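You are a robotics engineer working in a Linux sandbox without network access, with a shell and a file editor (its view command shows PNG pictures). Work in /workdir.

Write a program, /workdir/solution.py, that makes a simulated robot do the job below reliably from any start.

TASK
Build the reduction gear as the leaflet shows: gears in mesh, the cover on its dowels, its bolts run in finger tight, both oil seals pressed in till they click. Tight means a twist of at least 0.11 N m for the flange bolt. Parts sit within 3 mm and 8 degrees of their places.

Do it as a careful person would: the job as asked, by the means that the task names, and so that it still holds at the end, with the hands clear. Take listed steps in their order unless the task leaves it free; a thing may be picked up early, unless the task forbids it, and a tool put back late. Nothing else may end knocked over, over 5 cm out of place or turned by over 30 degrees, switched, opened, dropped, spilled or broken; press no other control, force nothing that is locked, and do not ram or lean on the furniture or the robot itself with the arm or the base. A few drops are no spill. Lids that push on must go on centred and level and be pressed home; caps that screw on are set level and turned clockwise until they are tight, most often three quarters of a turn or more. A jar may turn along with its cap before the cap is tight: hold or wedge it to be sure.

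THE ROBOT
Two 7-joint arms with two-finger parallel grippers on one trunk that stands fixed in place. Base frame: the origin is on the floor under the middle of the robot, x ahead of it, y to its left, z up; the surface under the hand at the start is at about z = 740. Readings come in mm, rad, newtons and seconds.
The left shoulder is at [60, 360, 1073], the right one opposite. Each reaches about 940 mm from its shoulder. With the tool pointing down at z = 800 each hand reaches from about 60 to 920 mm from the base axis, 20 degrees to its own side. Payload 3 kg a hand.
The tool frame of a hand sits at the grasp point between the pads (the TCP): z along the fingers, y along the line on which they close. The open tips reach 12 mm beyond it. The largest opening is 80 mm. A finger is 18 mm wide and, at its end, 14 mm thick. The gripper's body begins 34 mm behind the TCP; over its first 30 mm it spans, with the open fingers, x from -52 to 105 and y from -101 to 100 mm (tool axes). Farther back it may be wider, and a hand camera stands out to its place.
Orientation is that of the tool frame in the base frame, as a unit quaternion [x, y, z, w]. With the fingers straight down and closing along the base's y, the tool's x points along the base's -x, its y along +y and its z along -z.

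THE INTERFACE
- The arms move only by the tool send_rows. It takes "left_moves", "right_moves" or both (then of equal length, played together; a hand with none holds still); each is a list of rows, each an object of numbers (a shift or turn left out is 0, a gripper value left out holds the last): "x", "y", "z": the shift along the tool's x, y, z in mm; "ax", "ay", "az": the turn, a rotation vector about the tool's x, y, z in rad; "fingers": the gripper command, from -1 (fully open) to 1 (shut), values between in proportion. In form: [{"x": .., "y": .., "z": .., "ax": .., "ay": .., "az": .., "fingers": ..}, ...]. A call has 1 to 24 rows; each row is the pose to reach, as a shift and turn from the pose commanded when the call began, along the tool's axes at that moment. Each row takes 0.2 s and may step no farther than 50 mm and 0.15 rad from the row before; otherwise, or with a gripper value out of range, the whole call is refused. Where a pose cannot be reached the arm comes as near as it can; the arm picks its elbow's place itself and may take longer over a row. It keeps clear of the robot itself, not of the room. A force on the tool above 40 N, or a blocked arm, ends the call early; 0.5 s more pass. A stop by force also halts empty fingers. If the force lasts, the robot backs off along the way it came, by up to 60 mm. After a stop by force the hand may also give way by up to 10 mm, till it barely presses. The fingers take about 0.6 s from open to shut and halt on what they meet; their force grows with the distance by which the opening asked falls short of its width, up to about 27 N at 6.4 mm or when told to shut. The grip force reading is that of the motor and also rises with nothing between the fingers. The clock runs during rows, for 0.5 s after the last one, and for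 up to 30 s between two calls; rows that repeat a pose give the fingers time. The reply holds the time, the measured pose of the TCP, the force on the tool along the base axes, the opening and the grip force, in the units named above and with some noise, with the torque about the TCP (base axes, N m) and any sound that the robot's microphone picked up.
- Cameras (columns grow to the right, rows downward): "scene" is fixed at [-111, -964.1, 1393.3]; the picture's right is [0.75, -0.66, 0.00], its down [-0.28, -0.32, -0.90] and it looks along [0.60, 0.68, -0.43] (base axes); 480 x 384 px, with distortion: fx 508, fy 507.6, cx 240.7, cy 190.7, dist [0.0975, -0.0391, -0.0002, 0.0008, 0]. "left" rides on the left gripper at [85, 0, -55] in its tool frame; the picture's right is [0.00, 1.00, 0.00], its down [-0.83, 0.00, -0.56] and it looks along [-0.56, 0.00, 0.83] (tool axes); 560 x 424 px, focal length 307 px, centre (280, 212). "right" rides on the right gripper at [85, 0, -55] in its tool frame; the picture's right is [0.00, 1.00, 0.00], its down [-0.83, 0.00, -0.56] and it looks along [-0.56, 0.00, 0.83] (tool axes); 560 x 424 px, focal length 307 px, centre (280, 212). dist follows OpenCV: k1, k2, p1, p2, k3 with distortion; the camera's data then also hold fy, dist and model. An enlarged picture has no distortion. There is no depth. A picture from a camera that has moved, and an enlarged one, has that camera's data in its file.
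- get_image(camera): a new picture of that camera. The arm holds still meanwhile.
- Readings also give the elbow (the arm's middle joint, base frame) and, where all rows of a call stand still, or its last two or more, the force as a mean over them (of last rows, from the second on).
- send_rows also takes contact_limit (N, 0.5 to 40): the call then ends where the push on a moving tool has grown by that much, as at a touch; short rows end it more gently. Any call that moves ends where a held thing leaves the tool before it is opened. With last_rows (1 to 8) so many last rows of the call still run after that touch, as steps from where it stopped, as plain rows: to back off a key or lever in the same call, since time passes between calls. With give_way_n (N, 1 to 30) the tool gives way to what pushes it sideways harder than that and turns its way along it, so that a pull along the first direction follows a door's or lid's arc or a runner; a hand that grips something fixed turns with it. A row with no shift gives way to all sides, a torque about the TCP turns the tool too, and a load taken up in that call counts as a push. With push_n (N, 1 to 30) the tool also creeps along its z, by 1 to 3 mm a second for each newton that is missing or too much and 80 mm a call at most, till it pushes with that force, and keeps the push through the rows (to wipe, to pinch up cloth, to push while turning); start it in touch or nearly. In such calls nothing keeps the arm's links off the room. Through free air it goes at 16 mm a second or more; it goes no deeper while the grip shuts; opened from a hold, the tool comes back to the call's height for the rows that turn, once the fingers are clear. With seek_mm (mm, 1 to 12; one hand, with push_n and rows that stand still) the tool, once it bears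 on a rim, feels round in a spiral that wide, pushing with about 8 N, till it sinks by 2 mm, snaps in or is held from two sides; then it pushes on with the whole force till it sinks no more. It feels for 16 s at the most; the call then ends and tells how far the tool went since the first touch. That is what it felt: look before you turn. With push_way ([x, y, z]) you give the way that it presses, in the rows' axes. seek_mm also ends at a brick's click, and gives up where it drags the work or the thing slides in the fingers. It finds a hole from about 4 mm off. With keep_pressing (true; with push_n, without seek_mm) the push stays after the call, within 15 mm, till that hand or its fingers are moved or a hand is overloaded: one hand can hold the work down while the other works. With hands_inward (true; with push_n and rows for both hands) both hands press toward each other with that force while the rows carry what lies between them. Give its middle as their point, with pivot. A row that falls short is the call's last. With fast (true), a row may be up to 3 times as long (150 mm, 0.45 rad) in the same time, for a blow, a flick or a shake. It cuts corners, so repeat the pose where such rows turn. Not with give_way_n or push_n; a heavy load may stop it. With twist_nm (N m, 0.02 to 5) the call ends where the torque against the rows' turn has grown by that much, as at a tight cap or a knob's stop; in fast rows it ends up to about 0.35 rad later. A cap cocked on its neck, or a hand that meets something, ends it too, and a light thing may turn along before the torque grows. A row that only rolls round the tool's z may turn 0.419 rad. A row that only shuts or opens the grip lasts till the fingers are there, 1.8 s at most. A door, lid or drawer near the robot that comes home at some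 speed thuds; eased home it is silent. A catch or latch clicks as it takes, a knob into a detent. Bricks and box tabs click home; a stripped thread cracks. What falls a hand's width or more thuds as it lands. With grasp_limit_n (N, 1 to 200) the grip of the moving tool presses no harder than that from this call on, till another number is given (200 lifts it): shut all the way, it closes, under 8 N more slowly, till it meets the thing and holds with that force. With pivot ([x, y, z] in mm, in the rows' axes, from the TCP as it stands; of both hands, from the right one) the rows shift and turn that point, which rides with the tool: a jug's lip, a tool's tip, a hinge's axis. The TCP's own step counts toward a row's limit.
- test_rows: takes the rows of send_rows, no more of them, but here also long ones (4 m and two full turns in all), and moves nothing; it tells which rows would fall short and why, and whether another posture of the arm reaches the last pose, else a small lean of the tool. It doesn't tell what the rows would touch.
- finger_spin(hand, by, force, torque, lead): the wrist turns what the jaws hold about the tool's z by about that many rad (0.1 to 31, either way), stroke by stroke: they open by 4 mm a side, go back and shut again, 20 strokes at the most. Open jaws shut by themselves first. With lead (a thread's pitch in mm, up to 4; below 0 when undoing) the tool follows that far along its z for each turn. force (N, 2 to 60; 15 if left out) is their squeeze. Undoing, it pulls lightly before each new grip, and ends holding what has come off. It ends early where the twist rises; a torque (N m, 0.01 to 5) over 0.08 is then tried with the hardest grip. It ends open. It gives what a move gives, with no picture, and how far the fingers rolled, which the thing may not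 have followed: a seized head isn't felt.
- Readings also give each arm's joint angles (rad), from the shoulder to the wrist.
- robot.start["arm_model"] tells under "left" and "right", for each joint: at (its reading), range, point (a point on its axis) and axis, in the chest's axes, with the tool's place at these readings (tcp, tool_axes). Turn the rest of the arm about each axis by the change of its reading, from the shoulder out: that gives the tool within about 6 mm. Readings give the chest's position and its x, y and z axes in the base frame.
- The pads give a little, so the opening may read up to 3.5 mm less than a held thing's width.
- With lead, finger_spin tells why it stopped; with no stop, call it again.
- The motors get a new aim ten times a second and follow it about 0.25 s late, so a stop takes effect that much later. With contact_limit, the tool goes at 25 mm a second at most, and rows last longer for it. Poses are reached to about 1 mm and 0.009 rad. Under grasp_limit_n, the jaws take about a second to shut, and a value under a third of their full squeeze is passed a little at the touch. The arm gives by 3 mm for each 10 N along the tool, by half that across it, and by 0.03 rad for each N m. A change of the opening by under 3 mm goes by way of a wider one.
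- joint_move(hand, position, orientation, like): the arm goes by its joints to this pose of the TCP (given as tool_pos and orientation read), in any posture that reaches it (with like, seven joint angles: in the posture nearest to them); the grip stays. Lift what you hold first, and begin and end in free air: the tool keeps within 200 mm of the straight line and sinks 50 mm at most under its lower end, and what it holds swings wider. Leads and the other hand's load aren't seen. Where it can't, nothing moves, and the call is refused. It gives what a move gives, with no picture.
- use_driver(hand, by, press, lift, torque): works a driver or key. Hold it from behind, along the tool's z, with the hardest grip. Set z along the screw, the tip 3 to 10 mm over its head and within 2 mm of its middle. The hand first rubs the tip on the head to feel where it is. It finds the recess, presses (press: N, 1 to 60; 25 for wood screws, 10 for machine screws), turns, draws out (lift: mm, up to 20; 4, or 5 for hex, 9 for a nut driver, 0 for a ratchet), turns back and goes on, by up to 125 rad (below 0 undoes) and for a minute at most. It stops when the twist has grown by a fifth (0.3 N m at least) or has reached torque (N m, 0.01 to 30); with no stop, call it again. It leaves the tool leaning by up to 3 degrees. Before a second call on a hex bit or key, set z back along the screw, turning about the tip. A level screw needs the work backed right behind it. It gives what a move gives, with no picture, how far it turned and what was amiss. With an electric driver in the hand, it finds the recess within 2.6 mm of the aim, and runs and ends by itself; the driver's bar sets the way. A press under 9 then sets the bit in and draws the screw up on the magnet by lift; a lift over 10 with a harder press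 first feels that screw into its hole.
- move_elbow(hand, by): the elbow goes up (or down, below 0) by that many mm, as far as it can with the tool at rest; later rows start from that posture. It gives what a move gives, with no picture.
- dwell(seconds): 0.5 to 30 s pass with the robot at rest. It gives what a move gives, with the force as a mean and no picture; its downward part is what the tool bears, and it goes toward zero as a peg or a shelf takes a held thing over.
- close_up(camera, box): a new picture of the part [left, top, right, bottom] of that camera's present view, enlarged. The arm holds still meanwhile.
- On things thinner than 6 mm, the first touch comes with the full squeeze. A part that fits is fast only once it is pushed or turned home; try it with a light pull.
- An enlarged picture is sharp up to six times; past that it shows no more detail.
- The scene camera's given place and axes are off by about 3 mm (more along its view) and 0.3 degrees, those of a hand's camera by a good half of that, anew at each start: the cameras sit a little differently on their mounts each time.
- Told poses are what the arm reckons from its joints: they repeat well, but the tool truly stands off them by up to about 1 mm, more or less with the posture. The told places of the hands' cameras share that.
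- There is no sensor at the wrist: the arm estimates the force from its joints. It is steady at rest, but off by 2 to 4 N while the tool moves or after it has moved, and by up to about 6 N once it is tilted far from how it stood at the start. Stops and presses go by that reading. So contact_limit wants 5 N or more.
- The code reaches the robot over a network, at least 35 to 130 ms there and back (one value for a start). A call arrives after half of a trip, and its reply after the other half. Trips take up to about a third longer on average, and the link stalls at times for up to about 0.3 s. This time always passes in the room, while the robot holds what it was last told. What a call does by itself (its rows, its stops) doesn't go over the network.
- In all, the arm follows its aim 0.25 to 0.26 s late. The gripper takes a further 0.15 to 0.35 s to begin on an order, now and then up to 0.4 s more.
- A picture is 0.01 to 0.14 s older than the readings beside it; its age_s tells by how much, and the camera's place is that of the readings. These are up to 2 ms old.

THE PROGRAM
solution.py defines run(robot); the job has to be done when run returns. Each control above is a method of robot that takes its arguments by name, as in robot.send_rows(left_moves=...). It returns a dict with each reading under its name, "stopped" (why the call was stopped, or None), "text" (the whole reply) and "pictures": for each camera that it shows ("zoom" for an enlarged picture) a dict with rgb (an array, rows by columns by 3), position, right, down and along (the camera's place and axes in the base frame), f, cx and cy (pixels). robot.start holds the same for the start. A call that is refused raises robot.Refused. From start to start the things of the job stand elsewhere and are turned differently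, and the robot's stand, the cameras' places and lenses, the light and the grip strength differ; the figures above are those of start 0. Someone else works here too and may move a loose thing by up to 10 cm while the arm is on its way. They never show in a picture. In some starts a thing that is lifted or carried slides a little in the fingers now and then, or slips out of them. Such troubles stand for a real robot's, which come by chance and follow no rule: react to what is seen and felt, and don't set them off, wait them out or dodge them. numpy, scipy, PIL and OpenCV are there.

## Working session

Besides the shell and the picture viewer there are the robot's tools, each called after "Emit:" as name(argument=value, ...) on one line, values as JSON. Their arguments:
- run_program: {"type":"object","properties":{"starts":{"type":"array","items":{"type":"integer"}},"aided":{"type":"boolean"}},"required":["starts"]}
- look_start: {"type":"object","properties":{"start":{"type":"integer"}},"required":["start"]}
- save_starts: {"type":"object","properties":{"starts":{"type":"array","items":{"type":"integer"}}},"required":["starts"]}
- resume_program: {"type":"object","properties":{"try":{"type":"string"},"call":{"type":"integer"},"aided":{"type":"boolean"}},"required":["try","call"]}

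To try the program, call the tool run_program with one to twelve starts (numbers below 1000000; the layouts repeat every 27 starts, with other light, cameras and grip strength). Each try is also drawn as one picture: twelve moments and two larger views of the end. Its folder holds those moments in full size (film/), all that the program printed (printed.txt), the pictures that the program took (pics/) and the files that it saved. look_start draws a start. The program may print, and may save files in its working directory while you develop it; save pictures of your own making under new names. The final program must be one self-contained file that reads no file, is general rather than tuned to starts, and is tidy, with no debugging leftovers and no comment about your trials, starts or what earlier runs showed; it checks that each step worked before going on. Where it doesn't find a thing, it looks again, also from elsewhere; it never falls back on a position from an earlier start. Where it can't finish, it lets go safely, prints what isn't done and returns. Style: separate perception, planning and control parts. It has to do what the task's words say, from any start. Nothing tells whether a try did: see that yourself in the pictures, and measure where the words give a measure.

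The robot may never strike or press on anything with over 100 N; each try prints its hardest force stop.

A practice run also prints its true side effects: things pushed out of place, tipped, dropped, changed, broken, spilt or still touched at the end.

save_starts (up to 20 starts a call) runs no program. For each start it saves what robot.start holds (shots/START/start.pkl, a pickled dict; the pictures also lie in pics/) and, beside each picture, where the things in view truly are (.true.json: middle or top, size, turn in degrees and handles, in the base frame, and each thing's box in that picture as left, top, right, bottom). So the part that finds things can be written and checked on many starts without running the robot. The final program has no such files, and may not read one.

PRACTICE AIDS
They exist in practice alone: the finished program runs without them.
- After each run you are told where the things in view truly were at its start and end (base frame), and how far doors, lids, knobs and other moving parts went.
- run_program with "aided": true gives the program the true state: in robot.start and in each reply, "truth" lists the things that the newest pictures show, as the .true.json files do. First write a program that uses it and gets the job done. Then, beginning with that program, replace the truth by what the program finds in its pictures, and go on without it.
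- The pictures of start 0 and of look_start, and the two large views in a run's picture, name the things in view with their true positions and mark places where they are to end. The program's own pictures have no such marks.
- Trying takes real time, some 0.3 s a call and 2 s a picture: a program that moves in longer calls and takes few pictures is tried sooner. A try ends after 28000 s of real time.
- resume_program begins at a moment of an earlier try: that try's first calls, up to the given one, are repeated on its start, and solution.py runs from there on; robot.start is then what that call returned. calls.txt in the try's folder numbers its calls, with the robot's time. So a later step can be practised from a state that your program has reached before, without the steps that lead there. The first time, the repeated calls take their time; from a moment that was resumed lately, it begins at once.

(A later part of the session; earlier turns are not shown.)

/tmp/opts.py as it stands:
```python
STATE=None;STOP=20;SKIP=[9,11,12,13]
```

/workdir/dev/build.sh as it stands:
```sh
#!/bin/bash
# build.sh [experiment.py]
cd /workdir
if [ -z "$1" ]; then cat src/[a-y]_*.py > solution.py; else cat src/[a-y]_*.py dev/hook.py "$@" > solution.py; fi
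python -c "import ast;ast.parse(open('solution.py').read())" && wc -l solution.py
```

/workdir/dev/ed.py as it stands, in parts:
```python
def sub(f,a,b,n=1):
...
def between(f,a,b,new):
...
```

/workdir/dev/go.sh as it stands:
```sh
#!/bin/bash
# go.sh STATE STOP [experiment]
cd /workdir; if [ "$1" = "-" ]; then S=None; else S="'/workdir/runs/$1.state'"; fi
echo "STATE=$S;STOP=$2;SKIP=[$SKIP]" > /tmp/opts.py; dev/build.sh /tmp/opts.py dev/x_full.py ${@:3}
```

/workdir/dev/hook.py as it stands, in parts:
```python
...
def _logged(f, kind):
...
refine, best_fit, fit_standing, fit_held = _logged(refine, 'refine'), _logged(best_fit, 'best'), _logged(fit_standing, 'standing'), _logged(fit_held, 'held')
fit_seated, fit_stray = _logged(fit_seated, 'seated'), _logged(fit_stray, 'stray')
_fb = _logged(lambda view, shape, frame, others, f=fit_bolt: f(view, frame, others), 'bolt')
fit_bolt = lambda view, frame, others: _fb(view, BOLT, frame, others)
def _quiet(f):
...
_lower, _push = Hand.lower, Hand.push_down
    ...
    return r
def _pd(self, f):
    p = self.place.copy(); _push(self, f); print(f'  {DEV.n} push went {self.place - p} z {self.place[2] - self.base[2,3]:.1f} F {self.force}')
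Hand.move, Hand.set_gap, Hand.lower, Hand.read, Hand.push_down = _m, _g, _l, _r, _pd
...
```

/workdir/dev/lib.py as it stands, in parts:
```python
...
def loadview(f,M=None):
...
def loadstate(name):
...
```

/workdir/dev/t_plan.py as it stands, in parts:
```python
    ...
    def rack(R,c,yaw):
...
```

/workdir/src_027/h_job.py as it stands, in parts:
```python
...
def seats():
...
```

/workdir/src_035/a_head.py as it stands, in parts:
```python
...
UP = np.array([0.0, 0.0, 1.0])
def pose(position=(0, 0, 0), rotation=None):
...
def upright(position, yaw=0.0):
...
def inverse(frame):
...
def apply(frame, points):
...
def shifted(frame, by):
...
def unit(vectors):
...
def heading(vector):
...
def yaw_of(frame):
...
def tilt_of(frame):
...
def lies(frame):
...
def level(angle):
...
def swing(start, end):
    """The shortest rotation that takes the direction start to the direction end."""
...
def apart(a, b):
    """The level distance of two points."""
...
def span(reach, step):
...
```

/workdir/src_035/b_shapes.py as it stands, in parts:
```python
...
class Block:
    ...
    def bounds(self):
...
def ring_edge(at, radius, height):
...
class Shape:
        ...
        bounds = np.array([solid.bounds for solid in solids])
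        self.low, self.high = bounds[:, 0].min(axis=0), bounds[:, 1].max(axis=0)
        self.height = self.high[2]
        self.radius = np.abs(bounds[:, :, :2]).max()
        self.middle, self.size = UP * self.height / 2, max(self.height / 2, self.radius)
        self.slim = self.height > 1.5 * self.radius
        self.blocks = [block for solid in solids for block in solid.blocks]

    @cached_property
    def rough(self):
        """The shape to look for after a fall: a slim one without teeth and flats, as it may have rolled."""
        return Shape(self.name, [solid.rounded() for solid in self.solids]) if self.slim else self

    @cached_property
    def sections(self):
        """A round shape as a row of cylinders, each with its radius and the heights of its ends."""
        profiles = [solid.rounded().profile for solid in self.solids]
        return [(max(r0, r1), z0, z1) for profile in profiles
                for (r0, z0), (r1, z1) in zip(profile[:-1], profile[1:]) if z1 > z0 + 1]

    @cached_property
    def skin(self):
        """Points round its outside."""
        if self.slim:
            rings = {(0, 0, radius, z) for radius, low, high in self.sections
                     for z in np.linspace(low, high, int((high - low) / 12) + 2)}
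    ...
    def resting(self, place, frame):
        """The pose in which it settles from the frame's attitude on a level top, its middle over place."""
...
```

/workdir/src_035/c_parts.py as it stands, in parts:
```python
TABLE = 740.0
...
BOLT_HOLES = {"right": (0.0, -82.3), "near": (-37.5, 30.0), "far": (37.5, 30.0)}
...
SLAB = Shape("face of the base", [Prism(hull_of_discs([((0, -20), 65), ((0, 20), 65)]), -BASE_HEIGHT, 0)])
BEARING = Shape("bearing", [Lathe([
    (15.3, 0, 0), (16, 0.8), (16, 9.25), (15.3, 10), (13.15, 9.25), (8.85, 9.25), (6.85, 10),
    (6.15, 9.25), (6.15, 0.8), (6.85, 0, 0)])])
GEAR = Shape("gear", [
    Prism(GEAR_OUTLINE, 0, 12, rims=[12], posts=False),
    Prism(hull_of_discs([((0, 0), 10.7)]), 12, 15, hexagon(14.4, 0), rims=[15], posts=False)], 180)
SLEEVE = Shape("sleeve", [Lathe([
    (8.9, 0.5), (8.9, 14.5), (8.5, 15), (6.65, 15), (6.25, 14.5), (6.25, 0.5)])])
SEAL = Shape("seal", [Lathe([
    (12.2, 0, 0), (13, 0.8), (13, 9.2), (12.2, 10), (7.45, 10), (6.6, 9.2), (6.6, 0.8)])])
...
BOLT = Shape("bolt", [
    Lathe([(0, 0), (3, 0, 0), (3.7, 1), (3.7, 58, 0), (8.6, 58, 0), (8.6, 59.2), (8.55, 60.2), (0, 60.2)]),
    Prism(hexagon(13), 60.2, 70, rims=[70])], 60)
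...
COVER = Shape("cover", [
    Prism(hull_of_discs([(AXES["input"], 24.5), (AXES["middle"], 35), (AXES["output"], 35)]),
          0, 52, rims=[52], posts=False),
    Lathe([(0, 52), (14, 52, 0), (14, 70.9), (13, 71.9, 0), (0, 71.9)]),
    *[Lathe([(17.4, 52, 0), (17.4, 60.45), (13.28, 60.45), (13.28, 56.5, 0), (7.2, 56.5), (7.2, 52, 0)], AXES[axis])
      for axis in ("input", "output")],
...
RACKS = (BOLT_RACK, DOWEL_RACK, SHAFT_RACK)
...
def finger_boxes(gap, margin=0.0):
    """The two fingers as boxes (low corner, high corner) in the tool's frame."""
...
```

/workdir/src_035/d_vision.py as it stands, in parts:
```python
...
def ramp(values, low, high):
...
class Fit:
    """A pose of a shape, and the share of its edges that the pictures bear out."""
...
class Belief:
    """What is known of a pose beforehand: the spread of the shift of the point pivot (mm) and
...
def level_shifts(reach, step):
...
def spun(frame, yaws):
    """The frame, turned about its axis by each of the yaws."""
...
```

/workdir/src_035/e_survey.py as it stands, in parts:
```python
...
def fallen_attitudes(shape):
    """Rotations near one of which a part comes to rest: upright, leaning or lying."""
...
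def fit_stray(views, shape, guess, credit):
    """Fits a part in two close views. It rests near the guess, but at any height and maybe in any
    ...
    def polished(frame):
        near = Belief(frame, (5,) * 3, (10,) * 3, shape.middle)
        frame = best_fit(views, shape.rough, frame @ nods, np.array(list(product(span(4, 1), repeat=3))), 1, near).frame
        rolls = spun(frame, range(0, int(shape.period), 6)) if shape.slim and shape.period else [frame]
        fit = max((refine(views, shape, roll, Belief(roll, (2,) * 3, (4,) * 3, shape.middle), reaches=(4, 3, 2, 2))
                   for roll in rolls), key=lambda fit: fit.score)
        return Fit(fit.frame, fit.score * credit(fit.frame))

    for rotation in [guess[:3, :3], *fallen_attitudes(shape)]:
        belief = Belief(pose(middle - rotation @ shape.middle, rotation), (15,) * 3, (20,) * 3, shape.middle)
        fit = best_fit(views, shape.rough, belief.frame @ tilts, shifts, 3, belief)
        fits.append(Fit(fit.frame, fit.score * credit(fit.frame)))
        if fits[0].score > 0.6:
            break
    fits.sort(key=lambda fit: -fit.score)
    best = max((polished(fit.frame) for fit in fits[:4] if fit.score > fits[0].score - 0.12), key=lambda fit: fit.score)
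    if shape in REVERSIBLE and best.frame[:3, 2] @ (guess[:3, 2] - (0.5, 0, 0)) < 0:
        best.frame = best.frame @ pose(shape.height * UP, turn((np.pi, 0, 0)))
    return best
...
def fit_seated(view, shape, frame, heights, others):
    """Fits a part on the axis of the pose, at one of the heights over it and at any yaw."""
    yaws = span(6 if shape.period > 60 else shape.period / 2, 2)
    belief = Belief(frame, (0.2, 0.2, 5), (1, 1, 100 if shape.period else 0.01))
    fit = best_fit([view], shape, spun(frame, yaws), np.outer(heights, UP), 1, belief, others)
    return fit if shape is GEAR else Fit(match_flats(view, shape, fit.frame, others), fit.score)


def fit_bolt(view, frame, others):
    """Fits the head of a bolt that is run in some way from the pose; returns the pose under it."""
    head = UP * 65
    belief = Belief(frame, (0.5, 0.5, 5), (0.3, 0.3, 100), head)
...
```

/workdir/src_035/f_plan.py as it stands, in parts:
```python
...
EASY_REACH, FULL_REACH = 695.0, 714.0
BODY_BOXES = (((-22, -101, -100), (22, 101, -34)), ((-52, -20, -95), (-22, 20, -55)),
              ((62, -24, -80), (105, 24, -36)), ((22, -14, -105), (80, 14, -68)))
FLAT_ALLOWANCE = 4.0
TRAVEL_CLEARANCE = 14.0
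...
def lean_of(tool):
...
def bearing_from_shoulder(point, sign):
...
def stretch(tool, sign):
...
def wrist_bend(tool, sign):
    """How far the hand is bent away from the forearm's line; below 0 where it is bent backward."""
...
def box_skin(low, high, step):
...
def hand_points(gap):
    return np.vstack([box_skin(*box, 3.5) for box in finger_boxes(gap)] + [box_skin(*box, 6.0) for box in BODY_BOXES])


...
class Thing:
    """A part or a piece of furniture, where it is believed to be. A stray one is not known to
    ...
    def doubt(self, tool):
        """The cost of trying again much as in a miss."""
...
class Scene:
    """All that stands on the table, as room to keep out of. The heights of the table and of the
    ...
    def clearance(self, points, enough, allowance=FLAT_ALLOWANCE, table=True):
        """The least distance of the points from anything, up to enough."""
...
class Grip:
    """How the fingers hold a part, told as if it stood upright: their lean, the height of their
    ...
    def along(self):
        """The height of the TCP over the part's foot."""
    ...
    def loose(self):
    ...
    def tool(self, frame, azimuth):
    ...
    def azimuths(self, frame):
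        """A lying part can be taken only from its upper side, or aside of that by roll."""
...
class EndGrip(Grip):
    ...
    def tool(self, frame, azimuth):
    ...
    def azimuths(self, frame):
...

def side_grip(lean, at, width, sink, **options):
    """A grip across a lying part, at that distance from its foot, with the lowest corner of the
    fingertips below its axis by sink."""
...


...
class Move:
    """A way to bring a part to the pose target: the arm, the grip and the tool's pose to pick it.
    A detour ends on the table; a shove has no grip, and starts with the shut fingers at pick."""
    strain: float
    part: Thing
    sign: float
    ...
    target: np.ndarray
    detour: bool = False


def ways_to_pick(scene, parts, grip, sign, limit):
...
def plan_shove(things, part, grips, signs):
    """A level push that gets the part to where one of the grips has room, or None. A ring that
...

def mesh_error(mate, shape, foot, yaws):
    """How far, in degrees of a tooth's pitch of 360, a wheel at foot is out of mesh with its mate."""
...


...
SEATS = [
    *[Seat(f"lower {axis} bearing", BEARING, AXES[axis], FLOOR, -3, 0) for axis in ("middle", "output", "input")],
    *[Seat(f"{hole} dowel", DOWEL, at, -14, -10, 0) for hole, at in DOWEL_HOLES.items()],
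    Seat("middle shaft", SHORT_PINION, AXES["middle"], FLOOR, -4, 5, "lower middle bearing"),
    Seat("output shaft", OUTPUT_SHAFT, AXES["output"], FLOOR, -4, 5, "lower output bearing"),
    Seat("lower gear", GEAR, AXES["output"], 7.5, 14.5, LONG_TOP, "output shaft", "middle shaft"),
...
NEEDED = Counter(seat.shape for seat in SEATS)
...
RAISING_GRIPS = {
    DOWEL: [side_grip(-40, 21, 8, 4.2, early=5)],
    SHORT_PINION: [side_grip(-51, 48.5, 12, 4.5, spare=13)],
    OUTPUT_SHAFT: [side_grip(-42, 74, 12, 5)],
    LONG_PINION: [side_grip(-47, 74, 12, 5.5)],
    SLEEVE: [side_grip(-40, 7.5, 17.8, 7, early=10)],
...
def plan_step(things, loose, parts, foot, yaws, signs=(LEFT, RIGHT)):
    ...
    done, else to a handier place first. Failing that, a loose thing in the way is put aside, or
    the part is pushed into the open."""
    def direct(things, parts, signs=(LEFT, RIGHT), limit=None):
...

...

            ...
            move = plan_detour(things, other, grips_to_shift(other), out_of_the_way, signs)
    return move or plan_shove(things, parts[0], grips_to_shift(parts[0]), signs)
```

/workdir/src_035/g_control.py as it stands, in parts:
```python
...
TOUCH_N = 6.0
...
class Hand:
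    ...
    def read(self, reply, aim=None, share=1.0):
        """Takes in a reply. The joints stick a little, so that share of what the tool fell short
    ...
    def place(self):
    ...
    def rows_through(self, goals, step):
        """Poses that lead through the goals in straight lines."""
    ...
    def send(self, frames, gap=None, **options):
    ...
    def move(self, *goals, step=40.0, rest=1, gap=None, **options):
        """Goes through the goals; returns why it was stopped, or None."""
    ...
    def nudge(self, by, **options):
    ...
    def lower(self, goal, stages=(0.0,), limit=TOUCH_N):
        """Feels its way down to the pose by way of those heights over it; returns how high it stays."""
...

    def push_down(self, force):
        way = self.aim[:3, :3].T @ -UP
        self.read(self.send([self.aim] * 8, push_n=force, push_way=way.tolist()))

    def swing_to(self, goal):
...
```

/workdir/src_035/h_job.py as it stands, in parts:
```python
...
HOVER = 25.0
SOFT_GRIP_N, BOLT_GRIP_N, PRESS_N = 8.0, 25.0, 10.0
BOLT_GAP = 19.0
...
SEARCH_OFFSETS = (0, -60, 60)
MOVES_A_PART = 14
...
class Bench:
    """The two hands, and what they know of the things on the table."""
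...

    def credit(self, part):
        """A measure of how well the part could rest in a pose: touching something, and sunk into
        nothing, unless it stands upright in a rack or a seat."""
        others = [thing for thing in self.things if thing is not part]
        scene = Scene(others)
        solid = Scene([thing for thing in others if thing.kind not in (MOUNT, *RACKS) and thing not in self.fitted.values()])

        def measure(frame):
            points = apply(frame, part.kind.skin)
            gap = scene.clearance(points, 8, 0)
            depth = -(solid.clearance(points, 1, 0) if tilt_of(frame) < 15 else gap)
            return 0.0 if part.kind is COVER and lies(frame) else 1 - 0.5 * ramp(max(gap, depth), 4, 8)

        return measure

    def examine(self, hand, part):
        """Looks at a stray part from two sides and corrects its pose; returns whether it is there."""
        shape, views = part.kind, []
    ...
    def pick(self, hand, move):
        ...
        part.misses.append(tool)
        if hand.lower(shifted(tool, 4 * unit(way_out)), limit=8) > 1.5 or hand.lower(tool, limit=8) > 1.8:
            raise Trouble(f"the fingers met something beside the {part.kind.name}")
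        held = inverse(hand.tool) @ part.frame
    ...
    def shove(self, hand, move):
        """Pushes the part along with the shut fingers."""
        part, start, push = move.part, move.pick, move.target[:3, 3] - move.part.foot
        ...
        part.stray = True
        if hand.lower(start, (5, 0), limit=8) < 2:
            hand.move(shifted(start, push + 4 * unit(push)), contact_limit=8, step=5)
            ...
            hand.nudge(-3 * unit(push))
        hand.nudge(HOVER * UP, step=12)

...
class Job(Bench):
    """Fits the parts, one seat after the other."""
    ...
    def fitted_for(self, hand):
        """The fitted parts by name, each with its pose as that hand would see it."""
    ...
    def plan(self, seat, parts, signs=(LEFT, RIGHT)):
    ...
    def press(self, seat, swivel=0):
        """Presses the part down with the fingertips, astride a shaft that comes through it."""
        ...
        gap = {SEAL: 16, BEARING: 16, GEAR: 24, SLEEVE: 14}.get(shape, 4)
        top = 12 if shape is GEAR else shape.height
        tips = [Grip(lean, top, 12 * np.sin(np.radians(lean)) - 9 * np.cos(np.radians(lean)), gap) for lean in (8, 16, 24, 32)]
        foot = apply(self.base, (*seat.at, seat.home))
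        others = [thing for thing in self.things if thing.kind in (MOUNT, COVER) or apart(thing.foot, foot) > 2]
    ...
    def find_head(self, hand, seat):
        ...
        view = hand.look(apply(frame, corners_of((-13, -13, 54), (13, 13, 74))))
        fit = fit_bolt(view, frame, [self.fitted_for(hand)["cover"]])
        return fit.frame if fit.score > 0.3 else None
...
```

```bash
cd /workdir; cat > /tmp/t.py <<'EOF'
exec(open('/workdir/dev/lib.py').read())
g=RAISING_GRIPS[BOLT][0]
for run,state,foot,ax,up in (('035_start59','s17',(9,-258,-19),(-16,54),6.7),('035_start60','s17',(5,-260,-20),(-7,56),6.5),('035_start60','s17',(6,-304,-20),(-7,56),0),('035_start58','s16',(-114,-60,-19),(-34,-45),0),('035_start58','s17',(-68,-208,-19),(-35,44),0)):
    st=loadstate(run+'/'+state);B=st['base'];sc=Scene([t for t in st['things'] if t in st['fitted'].values()])
    f=BOLT.resting(np.zeros(3),pose(rotation=swing(UP,level(heading(ax)))));f[:2,3]=apply(B,foot)[:2];f[2,3]+=TABLE
    t=shifted(g.tool(f,g.azimuths(f)[0]),up*UP)
    print(run,t[:3,3],[(z,round(sc.clearance(apply(t,[(0,0,-z)]),200,0,False))) for z in range(100,281,20)], round(sc.clearance(apply(t,hand_points(26)),200,0,False)))
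EOF
python /tmp/t.py; python dev/b2.py 035_start58 30 "right bolt" "near bolt" | grep -v "stray\|search" | cut -c1-110;  python dev/b2.py 035_start58 30 "upper gear" | tail -14
```

```text
035_start59 [ 786.89 -214.85  762.89] [(100, 61), (120, 52), (140, 50), (160, 55), (180, 66), (200, 79), (220, 87), (240, 98), (260, 112), (280, 127)] 21
035_start60 [ 789.22 -215.16  762.69] [(100, 56), (120, 44), (140, 40), (160, 45), (180, 57), (200, 67), (220, 75), (240, 87), (260, 101), (280, 117)] 19
035_start60 [ 790.29 -259.16  756.19] [(100, 98), (120, 86), (140, 75), (160, 68), (180, 67), (200, 71), (220, 81), (240, 93), (260, 101), (280, 111)] 62
035_start58 [648.45 -95.88 756.19] [(100, 181), (120, 196), (140, 200), (160, 200), (180, 200), (200, 200), (220, 200), (240, 200), (260, 200), (280, 200)] 75
035_start58 [ 693.6  -172.53  756.19] [(100, 126), (120, 131), (140, 138), (160, 147), (180, 159), (200, 171), (220, 185), (240, 194), (260, 200), (280, 200)] 21
== right bolt 17
 plan right bolt strain 38.0 lean 10 pick -36 place 4
 [519 send_rows t=925.3] heard: thud
DROPPED bolt row 7 of 14 from [ 692.8 -361.5 744.4] near [ 760.1 -165.2 916.2]
 plan right bolt strain 29.2 lean -86 pick -71 place -51 DETOUR to [ 722.1 -206.9 743.6 ]
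 plan right bolt strain 19.7 lean -40 pick -51 place -76
 569 lower err [ 1.0 0.1 15.0] F [-2.2 0.5 3.9]
 570 lower err [ 0.5 -0.2 15.0] F [-2.5 -0.1 3.8]
 573 lower err [ 0.0 0.2 15.0] F [-1.8 -0.2 3.2]
 576 lower err [ 0.1 0.7 12.6] F [-2.2 2.2 2.5]
 579 lower err [-0.7 0.1 11.8] F [-2.7 1.8 1.6]
 582 lower err [-0.2 -0.3 14.7] F [-1.4 2.5 1.8]
right bolt: the bolt is not in its seat
== near bolt 23
 plan right bolt strain 38.5 lean 10 pick -36 place 16
DROPPED bolt row 10 of 17 from [ 698.3 -313.7 744.5] near [740.2 -52.9 916.1]
 plan left bolt strain 37.1 lean -76 pick 14 place 54 DETOUR to [675.7 -61.9 743.6 ]
 plan left bolt strain 26.8 lean -40 pick 53 place 92
 652 lower err [0.5 0.2 1.9] F [ 0.1 -0.5 2.2]
near bolt: the fingers met something beside the bolt
 [655 send_rows t=1337.1] left hand out of reach, approached as far as the arm can: row 3 (row 3: the arm woul
 655 move left z 137.3 err [ 31.0 -467.1 -53.8] F [ 0.4 -1.1 0.7] gap 79.5 j [ 1.0 0.9 -0.4 1.1 -0.4 1.2 -1.2]
 [656 send_rows t=1337.9] left hand out of reach, approached as far as the arm can: row 1 (row 1: the arm woul
 656 move left z 137.3 err [ 0. -0.1 -28.8] F [ 0.3 -1.3 0.7] gap 79.5 j [ 1.0 0.9 -0.4 1.1 -0.4 1.2 -1.2] {}
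 plan right bolt strain 27.4 lean -86 pick 53 place 53 DETOUR to [675.8 -17.0 743.6 ]
 plan left bolt strain 23.9 lean -40 pick 53 place 92
 v0709_103 seated bolt 0.68 [-37 29 -0. ] yaw 41 tilt [0 0]
 v0374_50 stray gear 0.60 [ 0 0 26] yaw -116 tilt [0 0]
 v0378_51 stray gear 0.60 [ 0 0 25] yaw -116 tilt [0 0]
 plan left gear strain 25.5 lean 22 pick -47 place -47
 v0394_54 seated gear 0.61 [-0 0 26] yaw 63 tilt [-0 0 ]
 396 lower err [0.3 0. 4.0] F [-0.7 0.9 2.2]
 398 move left z 72.9 err [-1.0 0.3 -5.5] F [ 0.3 0. -1.1] gap 23.8 j [ 0.2 1.1 0.4 1.0 -0.2 0.7 -3.5] {}
upper gear: the gear stays too high
 search0411 left guesses 1 4 s [809. 10. 771.]
 v0415_56 stray gear 0.59 [-0 -0 25] yaw 63 tilt [0 0]
 v0419_57 stray gear 0.61 [-0 0 26] yaw 63 tilt [-0 0. ]
 plan left gear strain 25.5 lean 22 pick -47 place -47
 437 lower err [0.0 0.1 4.4] F [-0.1 0.5 1.4]
 439 move left z 72.8 err [-0.4 0.5 -5.7] F [ 0.7 -0.3 -0.3] gap 23.8 j [ 0.2 1.1 0.4 1.0 -0.2 0.7 -3.5] {}
 v0440_61 seated gear 0.60 [ 0 0 25] yaw 63 tilt [ 0 -0]
```

```bash
cd /workdir; cat > /tmp/e.py <<'EOF'
exec(open('/workdir/dev/ed.py').read())
# 1 bulk anchor
sub('b_shapes.py','''    @cached_property
    def skin(self):''','''    @cached_property
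    def bulk(self):
        """The point of its axis round which it shows best from afar."""
        if not self.slim:
            return self.middle
        radii, lows, highs = np.array(self.sections).T
        return UP * np.average((lows + highs) / 2, weights=radii ** 3 * (highs - lows))

    @cached_property
    def skin(self):''')
sub('e_survey.py','''    for rotation in [guess[:3, :3], *fallen_attitudes(shape)]:
        belief = Belief(pose(middle - rotation @ shape.middle, rotation), (15,) * 3, (20,) * 3, shape.middle)
''','''    for frame in [guess, *(pose(middle - rotation @ shape.bulk, rotation) for rotation in fallen_attitudes(shape))]:
        belief = Belief(frame, (15,) * 3, (20,) * 3, shape.middle)
''')
# 2 wrist
sub('f_plan.py','FLAT_ALLOWANCE = 4.0','WRIST_RADIUS = 52.0\nFLAT_ALLOWANCE = 4.0')
sub('f_plan.py','''    return np.vstack([box_skin(*box, 3.5) for box in finger_boxes(gap)] + [box_skin(*box, 6.0) for box in BODY_BOXES])
''','''    fingers = [box_skin(*box, 3.5) for box in finger_boxes(gap)]
    wrist = [ring_edge((0, 0), WRIST_RADIUS, -back)[::12, :3] for back in range(110, 260, 12)]
    return np.vstack(fingers + [box_skin(*box, 6.0) for box in BODY_BOXES] + wrist)
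''')
# 3 bolt confirm
between('e_survey.py','def fit_bolt(',None,'''def fit_bolt(view, frame, heights, others):
    """Fits the head of a bolt that has play in its hole, at one of the heights over the pose;
    returns the upright pose under that head."""
    head = UP * 65
    belief = Belief(frame, (0.6, 0.6, 5), (0.3, 0.3, 100), head)
    shifts = np.vstack([level_shifts(1, 0.5) + height * UP for height in heights])
    fit = best_fit([view], BOLT, spun(frame, span(30, 3)), shifts, 0.7, belief, others)
    return Fit(upright(apply(fit.frame, head) - head, yaw_of(fit.frame)), fit.score)
''')
sub('e_survey.py','''at one of the heights over it and at any yaw."""
''','''at one of the heights over it and at any yaw."""
    if shape is BOLT:
        return fit_bolt(view, frame, heights, others)
''')
sub('h_job.py','fit = fit_bolt(view, frame, [self.fitted_for(hand)["cover"]])','fit = fit_bolt(view, frame, range(-8, 3), [self.fitted_for(hand)["cover"]])')
sub('/workdir/dev/hook.py','''_fb = _logged(lambda view, shape, frame, others, f=fit_bolt: f(view, frame, others), 'bolt')
fit_bolt = lambda view, frame, others: _fb(view, BOLT, frame, others)''','''_fb = _logged(lambda view, shape, frame, heights, others, f=fit_bolt: f(view, frame, heights, others), 'bolt')
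fit_bolt = lambda view, frame, heights, others: _fb(view, BOLT, frame, heights, others)''')
# 4 credit
between('h_job.py','    def credit(self, part):','    def examine(','''    def credit(self, part):
        """A measure of how well the part could rest in a pose: touching something, and sunk into
        nothing, unless it stands in a rack or in one of its seats."""
        scene = Scene([thing for thing in self.things if thing is not part])
        holes = [apply(self.base, (*seat.at, 0)) for seat in SEATS if seat.shape is part.kind]
        holes += [apply(rack.frame, (0, y, 0)) for rack in self.things if rack.kind in RACKS for _, y in rack.kind.slots]

        def measure(frame):
            gap = scene.clearance(apply(frame, part.kind.skin), 8, 0)
            in_a_hole = tilt_of(frame) < 15 and any(apart(frame[:3, 3], hole) < 6 for hole in holes)
            if part.kind is COVER and lies(frame):
                return 0.0
            return 1 - 0.5 * ramp(gap if in_a_hole else abs(gap), 4, 8)

        return measure

''')
# 5 retry on false stop
sub('g_control.py','''    def push_down(self, force):
        way = self.aim[:3, :3].T @ -UP
        self.read(self.send([self.aim] * 8, push_n=force, push_way=way.tolist()))
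''','''    def reaches(self, goal, within, limit=TOUCH_N):
        """Whether it gets down to the pose. The force is read poorly, so a first touch may be none."""
        return any(self.lower(goal, limit=limit) < within for _ in range(2))

    def push_down(self, force, pull=None):
        """Presses down with that force, and then perhaps draws the fingertips along."""
        way = self.aim[:3, :3].T @ -UP
        rows = [] if pull is None else self.rows_through([shifted(self.aim, pull)], 4)
        self.read(self.send([self.aim] * 8 + rows, push_n=force, push_way=way.tolist()))
''')
sub('h_job.py','''        if hand.lower(shifted(tool, 4 * unit(way_out)), limit=8) > 1.5 or hand.lower(tool, limit=8) > 1.8:
''','''        if not (hand.reaches(shifted(tool, 4 * unit(way_out)), 1.5, 8) and hand.reaches(tool, 1.8, 8)):
''')
# 6 drag
sub('f_plan.py','''def side_grip(''','''def fingertips(lean, height, gap, short=0.0):
    """A touch of the fingertips' lowest edge at that height on a part, that far short of its axis."""
    return Grip(lean, height, 12 * np.sin(np.radians(lean)) - 9 * np.cos(np.radians(lean)) + short, gap)


def face_height(shape):
    """The height of the face on which the fingertips can press."""
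    return shape.solids[0].bounds[1, 2] if shape is GEAR else shape.height


def side_grip(''')
sub('f_plan.py','''    A detour ends on the table; a shove has no grip, and starts with the shut fingers at pick."""''',
'''    A detour ends on the table. A shove has no grip, and starts with the shut fingers at pick:
    beside the part, or on top of it if it is a drag."""''')
sub('f_plan.py','''    detour: bool = False
''','''    detour: bool = False
    drag: bool = False
''')
sub('f_plan.py','''def mesh_error(''','''def plan_drag(things, part, signs):
    """A pull with the fingertips on a ring that stands too far off to be gripped, or None."""
    shape, around, moves = part.kind, Scene([thing for thing in things if thing is not part]), []
    if lies(part.frame) or shape not in (GEAR, BEARING, SEAL, SLEEVE):
        return None
    for sign, lean, share, veer in product(signs, (35, 45, 55), (0, 0.3, 0.55, 0.8), (0, 35, -35)):
        away = bearing_from_shoulder(part.foot, sign)
        tool = fingertips(lean, face_height(shape), 0, share * shape.radius).tool(part.frame, away)
        pull = -45 * level(away + veer)
        if around.clearance(apply(part.frame, shape.skin) + pull, 3, table=False) == 3:
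            strain = max(around.strain(shifted(tool, by), 0, sign) for by in (0, pull))
            strain += part.doubt(tool) + 30 * share + abs(veer) / 5
            moves.append(Move(strain, part, sign, None, tool, shifted(part.frame, pull), drag=True))
    moves = [move for move in moves if move.strain < 150 and stretch(move.pick, move.sign) > EASY_REACH - 40]
    return min(moves, key=lambda move: move.strain, default=None)


def mesh_error(''')
sub('f_plan.py','''    return move or plan_shove(''','''    return move or plan_drag(things, parts[0], signs) or plan_shove(''')
sub('f_plan.py','the part is pushed into the open.','the part is dragged nearer or pushed into the open.')
between('h_job.py','''        if hand.lower(start, (5, 0), limit=8) < 2:''','''        hand.nudge(HOVER * UP, step=12)''','''        high = hand.lower(start, (5, 0), limit=8)
        if move.drag:
            hand.push_down(DRAG_N, push)
            part.frame = move.target
        elif high < 2:
            hand.move(shifted(start, push + 4 * unit(push)), contact_limit=8, step=5)
            part.frame = shifted(part.frame, unit(push) * max(apart(hand.place, start[:3, 3]) - 4, 0))
            hand.nudge(-3 * unit(push))
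''')
sub('h_job.py','SOFT_GRIP_N, BOLT_GRIP_N, PRESS_N = 8.0, 25.0, 10.0','SOFT_GRIP_N, BOLT_GRIP_N = 8.0, 25.0\nPRESS_N, DRAG_N = 10.0, 7.0')
sub('h_job.py','"""Pushes the part along with the shut fingers."""','"""Pushes or drags the part along with the shut fingers."""')
sub('h_job.py','''        top = 12 if shape is GEAR else shape.height
        tips = [Grip(lean, top, 12 * np.sin(np.radians(lean)) - 9 * np.cos(np.radians(lean)), gap) for lean in (8, 16, 24, 32)]
''','''        top = face_height(shape)
        tips = [fingertips(lean, top, gap) for lean in (8, 16, 24, 32)]
''')
sub('/workdir/dev/hook.py','''def _pd(self, f):
    p = self.place.copy(); _push(self, f);''','''def _pd(self, f, *a):
    p = self.place.copy(); _push(self, f, *a);''')
EOF
python /tmp/e.py; python dev/t_names.py | head -8; cat > /tmp/t.py <<'EOF'
exec(open('/workdir/dev/lib.py').read())
import time
print({k.name:k.bulk[2].round() for k in NEEDED})
st=loadstate('035_start59/fail08');job=Job.__new__(Job);job.things=st['things'];job.base=st['base'];job.fitted=st['fitted']
g=job.loose(GEAR)[0];print(g.foot);f0=g.frame
for dx in (0,5,10,15,-10,-20,-30,-45):
    g.frame=shifted(f0,(dx,0,0));t=time.time();m=job.plan(SEATS[8],[g])
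    print(dx,m and (round(m.strain),m.drag,m.detour,m.grip and m.grip.lean,round(lean_of(m.pick)),m.pick[:3,3],stretch(m.pick,m.sign)),round(time.time()-t))
EOF
python /tmp/t.py; grep -n "STATE" runs/035_start59/log.txt | sed -n 8,11p
```

```text
unused ['run']
unused local edges {'eye'}
unused local matches {'score'}
unused local azimuths {'frame'}
longest line 143 lines >120: 34
{'bearing': np.float64(5.0), 'dowel': np.float64(14.0), 'short pinion shaft': np.float64(21.0), 'output shaft': np.float64(36.0), 'gear': np.float64(8.0), 'sleeve': np.float64(8.0), 'long pinion shaft': np.float64(36.0), 'cover': np.float64(36.0), 'bolt': np.float64(51.0), 'seal': np.float64(5.0)}
[964.21 399.7  740.05]
0 None 17
5 (62, True, False, None, 45, array([944.87, 398.63, 766.89]), 712.567522608921) 0
10 None 17
15 None 17
-10 (42, True, False, None, 35, array([932.48, 398.73, 767.04]), 707.6351701340824) 1
-20 (50, False, False, 44, 44, array([939.21, 399.92, 756.93]), 710.7925927943701) 0
-30 (36, False, False, 44, 44, array([929.21, 399.92, 756.93]), 701.3355613335253) 0
-45 (28, False, False, 32, 32, array([915.28, 398.92, 756.99]), 698.0941441188409) 0
114:STATE s07 call 247 t 408.5 wall 496
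142:STATE s08 call 295 t 496.0 wall 609
154:STATE fail08 call 314 t 560.0 wall 728
180:STATE s15 call 361 t 653.3 wall 886
```

```bash
cd /workdir; cat >> /tmp/t.py <<'EOF'
EOF
cat > /tmp/t.py <<'EOF'
exec(open('/workdir/dev/lib.py').read())
st=loadstate('035_start59/fail08');things=st['things']
g=[t for t in things if t.kind is GEAR and t.foot[0]>900][0];f0=g.frame;around=Scene([t for t in things if t is not g])
print([(t.kind.name,t.foot.round()) for t in things if apart(t.foot,g.foot)<450])
for dx in (0,5):
    g.frame=shifted(f0,(dx,0,0))
    for lean in (35,45,55):
        away=bearing_from_shoulder(g.foot,1);t=fingertips(lean,12,0,.8*GEAR.radius).tool(g.frame,away)
        print(dx,lean,stretch(t,1),around.strain(t,0,1),around.strain(shifted(t,-45*level(away)),0,1),around.clearance(apply(g.frame,GEAR.skin)-45*level(away),3,table=False),wrist_bend(t,1))
EOF
python /tmp/t.py
```

```text
[('base and its clamps', array([790.,  -0., 764.])), ('fixture', array([790.,  -5., 740.])), ('leaflet', array([988., -36., 740.])), ('shaft rack', array([808., 258., 740.])), ('long pinion shaft', array([817., 319., 744.])), ('bearing', array([586., 314., 740.])), ('bearing', array([665.,  93., 740.])), ('bearing', array([644., 172., 740.])), ('bearing', array([790.,  -0., 759.])), ('bearing', array([790.,  38., 759.])), ('dowel', array([790.,  71., 750.])), ('short pinion shaft', array([790.,  -0., 759.])), ('gear', array([964., 400., 740.]))]
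0 35 717.2755261622677 inf 3.0355977447559614 3.0 23.839981051462356
0 45 707.8226140140371 10.38732693759025 inf 3.0 5.305724991650025
0 55 707.6562837884555 20.76180361248295 inf 3.0 -8.047204223948425
5 35 722.09934879863 inf 0.11111262384146148 3.0 27.95861535121275
5 45 712.567522608921 19.399728207433142 inf 3.0 7.605648220969892
5 55 712.3042456304521 26.11040794383523 inf 3.0 -5.79591635758719
```

```bash
cd /workdir; cat > /tmp/e.py <<'EOF'
exec(open('/workdir/dev/ed.py').read())
between('f_plan.py','    for sign, lean, share, veer in product(signs, (35','def mesh_error(','''    for sign, lean, share in product(signs, range(30, 56, 5), (0, 0.3, 0.55, 0.8)):
        away = bearing_from_shoulder(part.foot, sign)
        tool = fingertips(lean, face_height(shape), 0, share * shape.radius).tool(part.frame, away)
        if not EASY_REACH - 40 < stretch(tool, sign) < FULL_REACH:
            continue
        for length, veer in product((45, 30, 18), (0, 35, -35)):
            pull = -length * level(away + veer)
            if around.clearance(apply(part.frame, shape.skin) + pull, 3, table=False) == 3:
                strain = max(around.strain(shifted(tool, by), 0, sign) for by in (0, pull))
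                strain += part.doubt(tool) + 30 * share + abs(veer) / 5 + 45 - length
                moves.append(Move(strain, part, sign, None, tool, shifted(part.frame, pull), drag=True))
    return min((move for move in moves if move.strain < 150), key=lambda move: move.strain, default=None)


''')
EOF
python /tmp/e.py; cat > /tmp/t.py <<'EOF'
exec(open('/workdir/dev/lib.py').read())
import time
st=loadstate('035_start59/fail08');job=Job.__new__(Job);job.things=st['things'];job.base=st['base'];job.fitted=st['fitted']
g=job.loose(GEAR)[0];print(g.foot);f0=g.frame
for dx in (0,5,-10,-15):
    g.frame=shifted(f0,(dx,0,0));t=time.time();m=job.plan(SEATS[8],[g])
    print(dx,m and (round(m.strain),m.drag,m.detour,m.grip and m.grip.lean,round(lean_of(m.pick)),m.pick[:3,3],(m.target-g.frame)[:2,3],stretch(m.pick,m.sign)),round(time.time()-t))
EOF
python /tmp/t.py; cat > /tmp/t2.py <<'EOF'
exec(open('/workdir/dev/lib.py').read())
import time
for run,v,state,mid in (('035_start57','v0420_67','search0412',(763,-302,749)),('035_start57','v0454_70','search0446',(761,-306,749)),('035_start60','v0420_67','search0412',(767,-44,825)),('035_start61','v0509_77','search0497',(835,-246,749)),('035_start58','v0626_89','search0618',(659,-112,749)),('035_start59','v0402_63','search0386',(779,-100,759))):
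    vs=[loadview(f"/workdir/runs/{run}/{v}{a}.pkl") for a in ('a','')];st=loadstate(run+'/'+state);b=Bench.__new__(Bench);b.things=st['things'];b.fitted=st['fitted'];b.base=st['base']
    part=Thing(BOLT,pose(np.array(mid)-BOLT.middle));t=time.time();fit=fit_stray(vs,BOLT,part.frame,b.credit(part));print(run,v,round(fit.score,2),apply(fit.frame,BOLT.middle),fit.frame[:3,2],round(time.time()-t))
for run,v,at in (('035_start61','v0575_91','right'),('035_start58','v0777_112','far'),('035_start58','v0709_103','near'),('035_start59','v0421_67','right')):
    view=loadview(f"/workdir/runs/{run}/{v}.pkl");st=loadstate(run+'/s15');B=st['hands'][1 if view.tool[1,3]>0 or run=='035_start61' else -1][1]
    for s in (1,-1):
        B=st['hands'][s][1];f=fit_seated(view,BOLT,B@pose((*BOLT_HOLES[at],0)),np.arange(-3,23.),[(SLAB,B),(COVER,B)]);print(v,s,round(f.score,2),(inverse(B)@f.frame)[:3,3])
EOF
python /tmp/t2.py
```

```text
[964.21 399.7  740.05]
0 (48, True, False, None, 40, array([941.17, 398.69, 767.02]), array([-37.96,  24.17]), 711.4142770976204) 0
5 (58, True, False, None, 45, array([944.87, 398.63, 766.89]), array([-29.97,  -1.31]), 712.567522608921) 0
-10 (41, True, False, None, 45, array([943.76, 399.23, 766.89]), array([-29.97,  -1.33]), 711.5333638668006) 1
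-15 (37, True, False, None, 35, array([934.42, 399.04, 767.04]), array([-35.67, -27.43]), 709.5195292053952) 1
035_start57 v0420_67 0.61 [ 758.96 -277.65  746.39] [ 0.38 -0.92  0.06] 24
035_start57 v0454_70 0.6 [ 758.98 -277.52  746.07] [ 0.38 -0.92  0.06] 21
035_start60 v0420_67 0.21 [788.08 -37.23 797.17] [ 0.03 -0.    1.  ] 21
035_start61 v0509_77 0.61 [ 833.01 -234.25  747.18] [ 0.87 -0.49  0.07] 19
035_start58 v0626_89 0.59 [ 691.52 -105.33  752.39] [-0.96 -0.24 -0.12] 20
035_start59 v0402_63 0.68 [788.18 -98.02 791.92] [-0.01 -0.03  1.  ] 19
v0575_91 1 0.84 [ -0.31 -81.71  -0.18]
v0575_91 -1 0.84 [ -0.28 -81.64  -0.03]
v0777_112 1 0.77 [36.86 30.44  0.54]
v0777_112 -1 0.77 [37.42 29.83  0.4 ]
v0709_103 1 0.69 [-37.43  30.33  -0.08]
v0709_103 -1 0.69 [-36.87  29.76  -0.22]
v0421_67 1 0.73 [  0.3  -82.47   0.4 ]
v0421_67 -1 0.73 [  0.59 -82.24   0.56]
```

```bash
cd /workdir; dev/go.sh 035_start59/s08 9
```

```text
2484 solution.py
```

Emit:
resume_program(try="035_start59", call=295)

```text
start 59: the program ran to its end; ended at 677 s after 79 calls; force stops 0; side effects: none; picture: runs/036_start59/film.png
truly, at the start (base frame, mm): shaft bearing middle [666.0, 92.0, 745.0], turned -97.0 degrees; shaft bearing middle [697.0, 162.0, 745.0], turned -88.0 degrees; shaft bearing middle [582.0, 94.0, 745.0], turned -86.0 degrees; shaft bearing middle [644.0, 172.0, 745.0], turned -71.0 degrees; shaft bearing middle [586.0, 312.0, 745.0], turned -104.0 degrees; shaft bearing middle [685.0, 234.0, 745.0], turned -54.0 degrees; long pinion shaft middle [817.0, 317.0, 788.0], turned -98.0 degrees; short pinion shaft middle [799.0, 195.0, 771.0], turned -98.0 degrees; output shaft middle [808.0, 256.0, 788.0], turned -98.0 degrees; large gear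 middle [613.0, 405.0, 747.0], turned -101.0 degrees; large gear middle [904.0, 415.0, 747.0], turned -79.0 degrees; spacer sleeve middle [825.0, -401.0, 747.0], turned -109.0 degrees; gear cover middle [865.0, -247.0, 776.0], turned -98.0 degrees; dowel pin middle [626.0, -134.0, 758.0], turned -117.0 degrees; dowel pin middle [606.0, -173.0, 758.0], turned -117.0 degrees; flange bolt middle [676.0, -296.0, 779.0], turned -74.0 degrees
truly, at the end (base frame, mm): shaft bearing middle [666.0, 92.0, 745.0], turned -97.0 degrees; shaft bearing middle [644.0, 172.0, 745.0], turned -71.0 degrees; shaft bearing middle [586.0, 312.0, 745.0], turned -104.0 degrees; shaft bearing middle [790.0, 38.0, 764.0], turned 123.0 degrees; long pinion shaft middle [816.0, 317.0, 788.0], turned -99.0 degrees; short pinion shaft middle [790.0, 0.0, 786.0], turned -118.0 degrees; output shaft middle [790.0, -38.0, 803.0], turned -120.0 degrees; large gear middle [789.0, -39.0, 779.0], turned -119.0 degrees; large gear middle [790.0, 0.0, 794.0], turned -117.0 degrees; spacer sleeve middle [825.0, -401.0, 747.0], turned -109.0 degrees; gear cover middle [865.0, -247.0, 776.0], turned -98.0 degrees; dowel pin middle [790.0, 71.0, 764.0], turned -68.0 degrees; dowel pin middle [746.0, -20.0, 764.0], turned -124.0 degrees; flange bolt middle [676.0, -296.0, 779.0], turned -74.0 degrees; flange bolt middle [690.0, -342.0, 779.0], turned -74.0 degrees; flange bolt middle [703.0, -388.0, 779.0], turned -74.0 degrees
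```

```bash
cd /workdir; cut -c1-170 runs/036_start59/log.txt | head -50
```

```text
== upper gear
  v0297_0 standing gear 0.05 [123.18 412.06 -23.84] yaw -175.8 tilt [-0.06  0.33]
upper gear: the gear is not where it was
  298 gap 80.0 -> 79.9 gf 0.1 F [-1.2 -1.2  1.1]
  search0309 left guesses 2 1 s [963. 398. 748.] | [963. 388. 748.]
     middle [963.91 399.58 748.02] axis [-0.  0.  1.]
  v0313_1 stray gear 0.66 [174.49 399.39 -23.34] yaw 3.7 tilt [-0.16  0.03]
  v0313_2 refine gear 0.63 [174.59 399.31 -23.78] yaw 3.7 tilt [-0.01  0.  ]
     middle [963.8  399.98 748.01] axis [-0. -0.  1.]
  v0317_3 stray gear 0.74 [174.37 399.79 -23.35] yaw 100.6 tilt [-0.04 -0.03]
  v0317_4 refine gear 0.71 [174.49 399.71 -23.77] yaw 100.6 tilt [-0. -0.]
  SHOVE left gear strain 47.4 by [-37.96  24.16   0.  ] from [940.89 398.88 767.06]
  320 lower err [ 0.1  -0.47  0.47] F [-1.8 -1.1  2.1] j [ 0.01  1.44 -0.09  0.76  0.18  0.24 -3.23] bend 14
  321 push went [-38.4  24.6  -9.5] z -5.9 F [-0.8 -1.4 -0.4]
     middle [945.39 410.12 753.24] axis [-0.09 -0.16  0.98]
  v0326_5 stray gear 0.22 [156.67 411.19 -17.99] yaw -6.5 tilt [-5.29 -9.32]
upper gear: the gear is gone
  327 gap 80.0 -> 79.6 gf 0.0 F [ 1.3 -1.7  1. ]
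  search0338 left guesses 2 1 s [951. 408. 748.] | [947. 386. 748.]
     middle [949.45 407.97 747.73] axis [-0.  0.  1.]
  v0342_6 stray gear 0.71 [160.06 407.8  -23.63] yaw -84.2 tilt [-0.23  0.1 ]
  v0342_7 refine gear 0.71 [160.07 407.78 -23.83] yaw -84.3 tilt [-0.01  0.  ]
     middle [949.24 408.05 748.27] axis [-0. -0.  1.]
  v0346_8 stray gear 0.73 [159.83 407.9  -23.09] yaw -84.2 tilt [-0.06 -0.07]
  v0346_9 refine gear 0.67 [159.99 407.75 -23.76] yaw -84.2 tilt [-0. -0.]
  SHOVE left gear strain 32.6 by [-35.42 -27.76   0.  ] from [940.27 407.42 767.08]
  349 lower err [ 1.07 -0.28  3.35] F [-0.2 -0.6  7.8] j [ 0.    1.44 -0.1   0.77  0.21  0.23 -3.25] bend 13
  350 push went [-35.6 -26.7   0.2] z 6.7 F [1.2 1.1 6.8]
  351 move left z 27.0 err [-0.9 -0.9 -4.8] F [-2.3 -2.2 -0.3] gap 0.0 j [ 0.05  1.18 -0.09  1.22  0.21  0.05 -3.24] {}
     middle [912.66 382.02 748.02] axis [-0. -0.  1.]
  v0355_10 stray gear 0.65 [123.19 381.93 -23.34] yaw -86.0 tilt [-0.05 -0.03]
  v0355_11 refine gear 0.64 [123.24 381.83 -23.82] yaw -86.0 tilt [-0. -0.]
  plan left gear strain 27.7 lean 32 pick -3 place -34 
  357 lower err [-0.32 -0.55 -0.03] F [-1.2 -1.1  3.6] j [ 0.01  1.27 -0.04  1.04  0.22  0.28 -3.38] bend 16
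  358 lower err [-0.52 -0.65  0.07] F [ 0.4 -0.5  2.2] j [ 0.01  1.28 -0.04  1.03  0.22  0.28 -3.38] bend 16
  359 gap 0 -> 54.7 gf 28.4 F [ 0.6 -1.5  0.9]
  v0362_12 held gear 0.76 moved [0.71 0.21 0.65] turned [-0.01  0.13  0.09] gap 54.7
  v0363_13 refine short pinion shaft 0.53 [ 0.09 -0.27 -4.97] yaw -73.2 tilt [-0.01  0.16]
  367 lower err [ 0.04 -0.48 -0.13] F [ 0.4 -0.1  0.6] j [ 0.34  1.02  0.15  1.4  -0.04  0.19 -3.33] bend 12
  368 gap 59.3 -> 59.0 gf 0.0 F [-0.3 -1.1  1.4]
  v0370_14 seated gear 0.78 [ 0.02 -0.32 23.51] yaw 62.6 tilt [-0.11 -0.24]
STATE s09 call 373 t 673.5 wall 259
Not done: lower middle bearing, lower output bearing, lower input bearing, left dowel, near dowel, middle shaft, output shaft, lower gear, sleeve, input shaft, upper midd
END call 374 t 676.8 wall 261
```

```bash
cd /workdir; cat > /tmp/e.py <<'EOF'
exec(open('/workdir/dev/ed.py').read())
sub('h_job.py','high = hand.lower(start, (5, 0), limit=8)','high = hand.lower(start, (5, -3 if move.drag else 0), limit=8)')
EOF
python /tmp/e.py; cat > /tmp/d.py <<'EOF'
DROPS=[];RUN_IN=True;SEARCH_OFFSETS=(0,-60);MOVES_A_PART=10
_sv0=Bench.survey
def _sv1(job):
    _sv0(job); rng=np.random.default_rng(int(abs(job.things[4].foot[0]*7+job.things[5].foot[1]*13)))
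    DROPS.extend([int(rng.choice([3,4])),int(rng.choice([5,6,10])),int(rng.choice([5,6,9,10])),int(rng.choice([15,16,17]))]); print('DROPS',DROPS)
Bench.survey=_sv1
EOF
dev/go.sh - 20 /tmp/d.py dev/x_inject.py; rm -rf src_037; cp -r src src_037
```

```text
2517 solution.py
```

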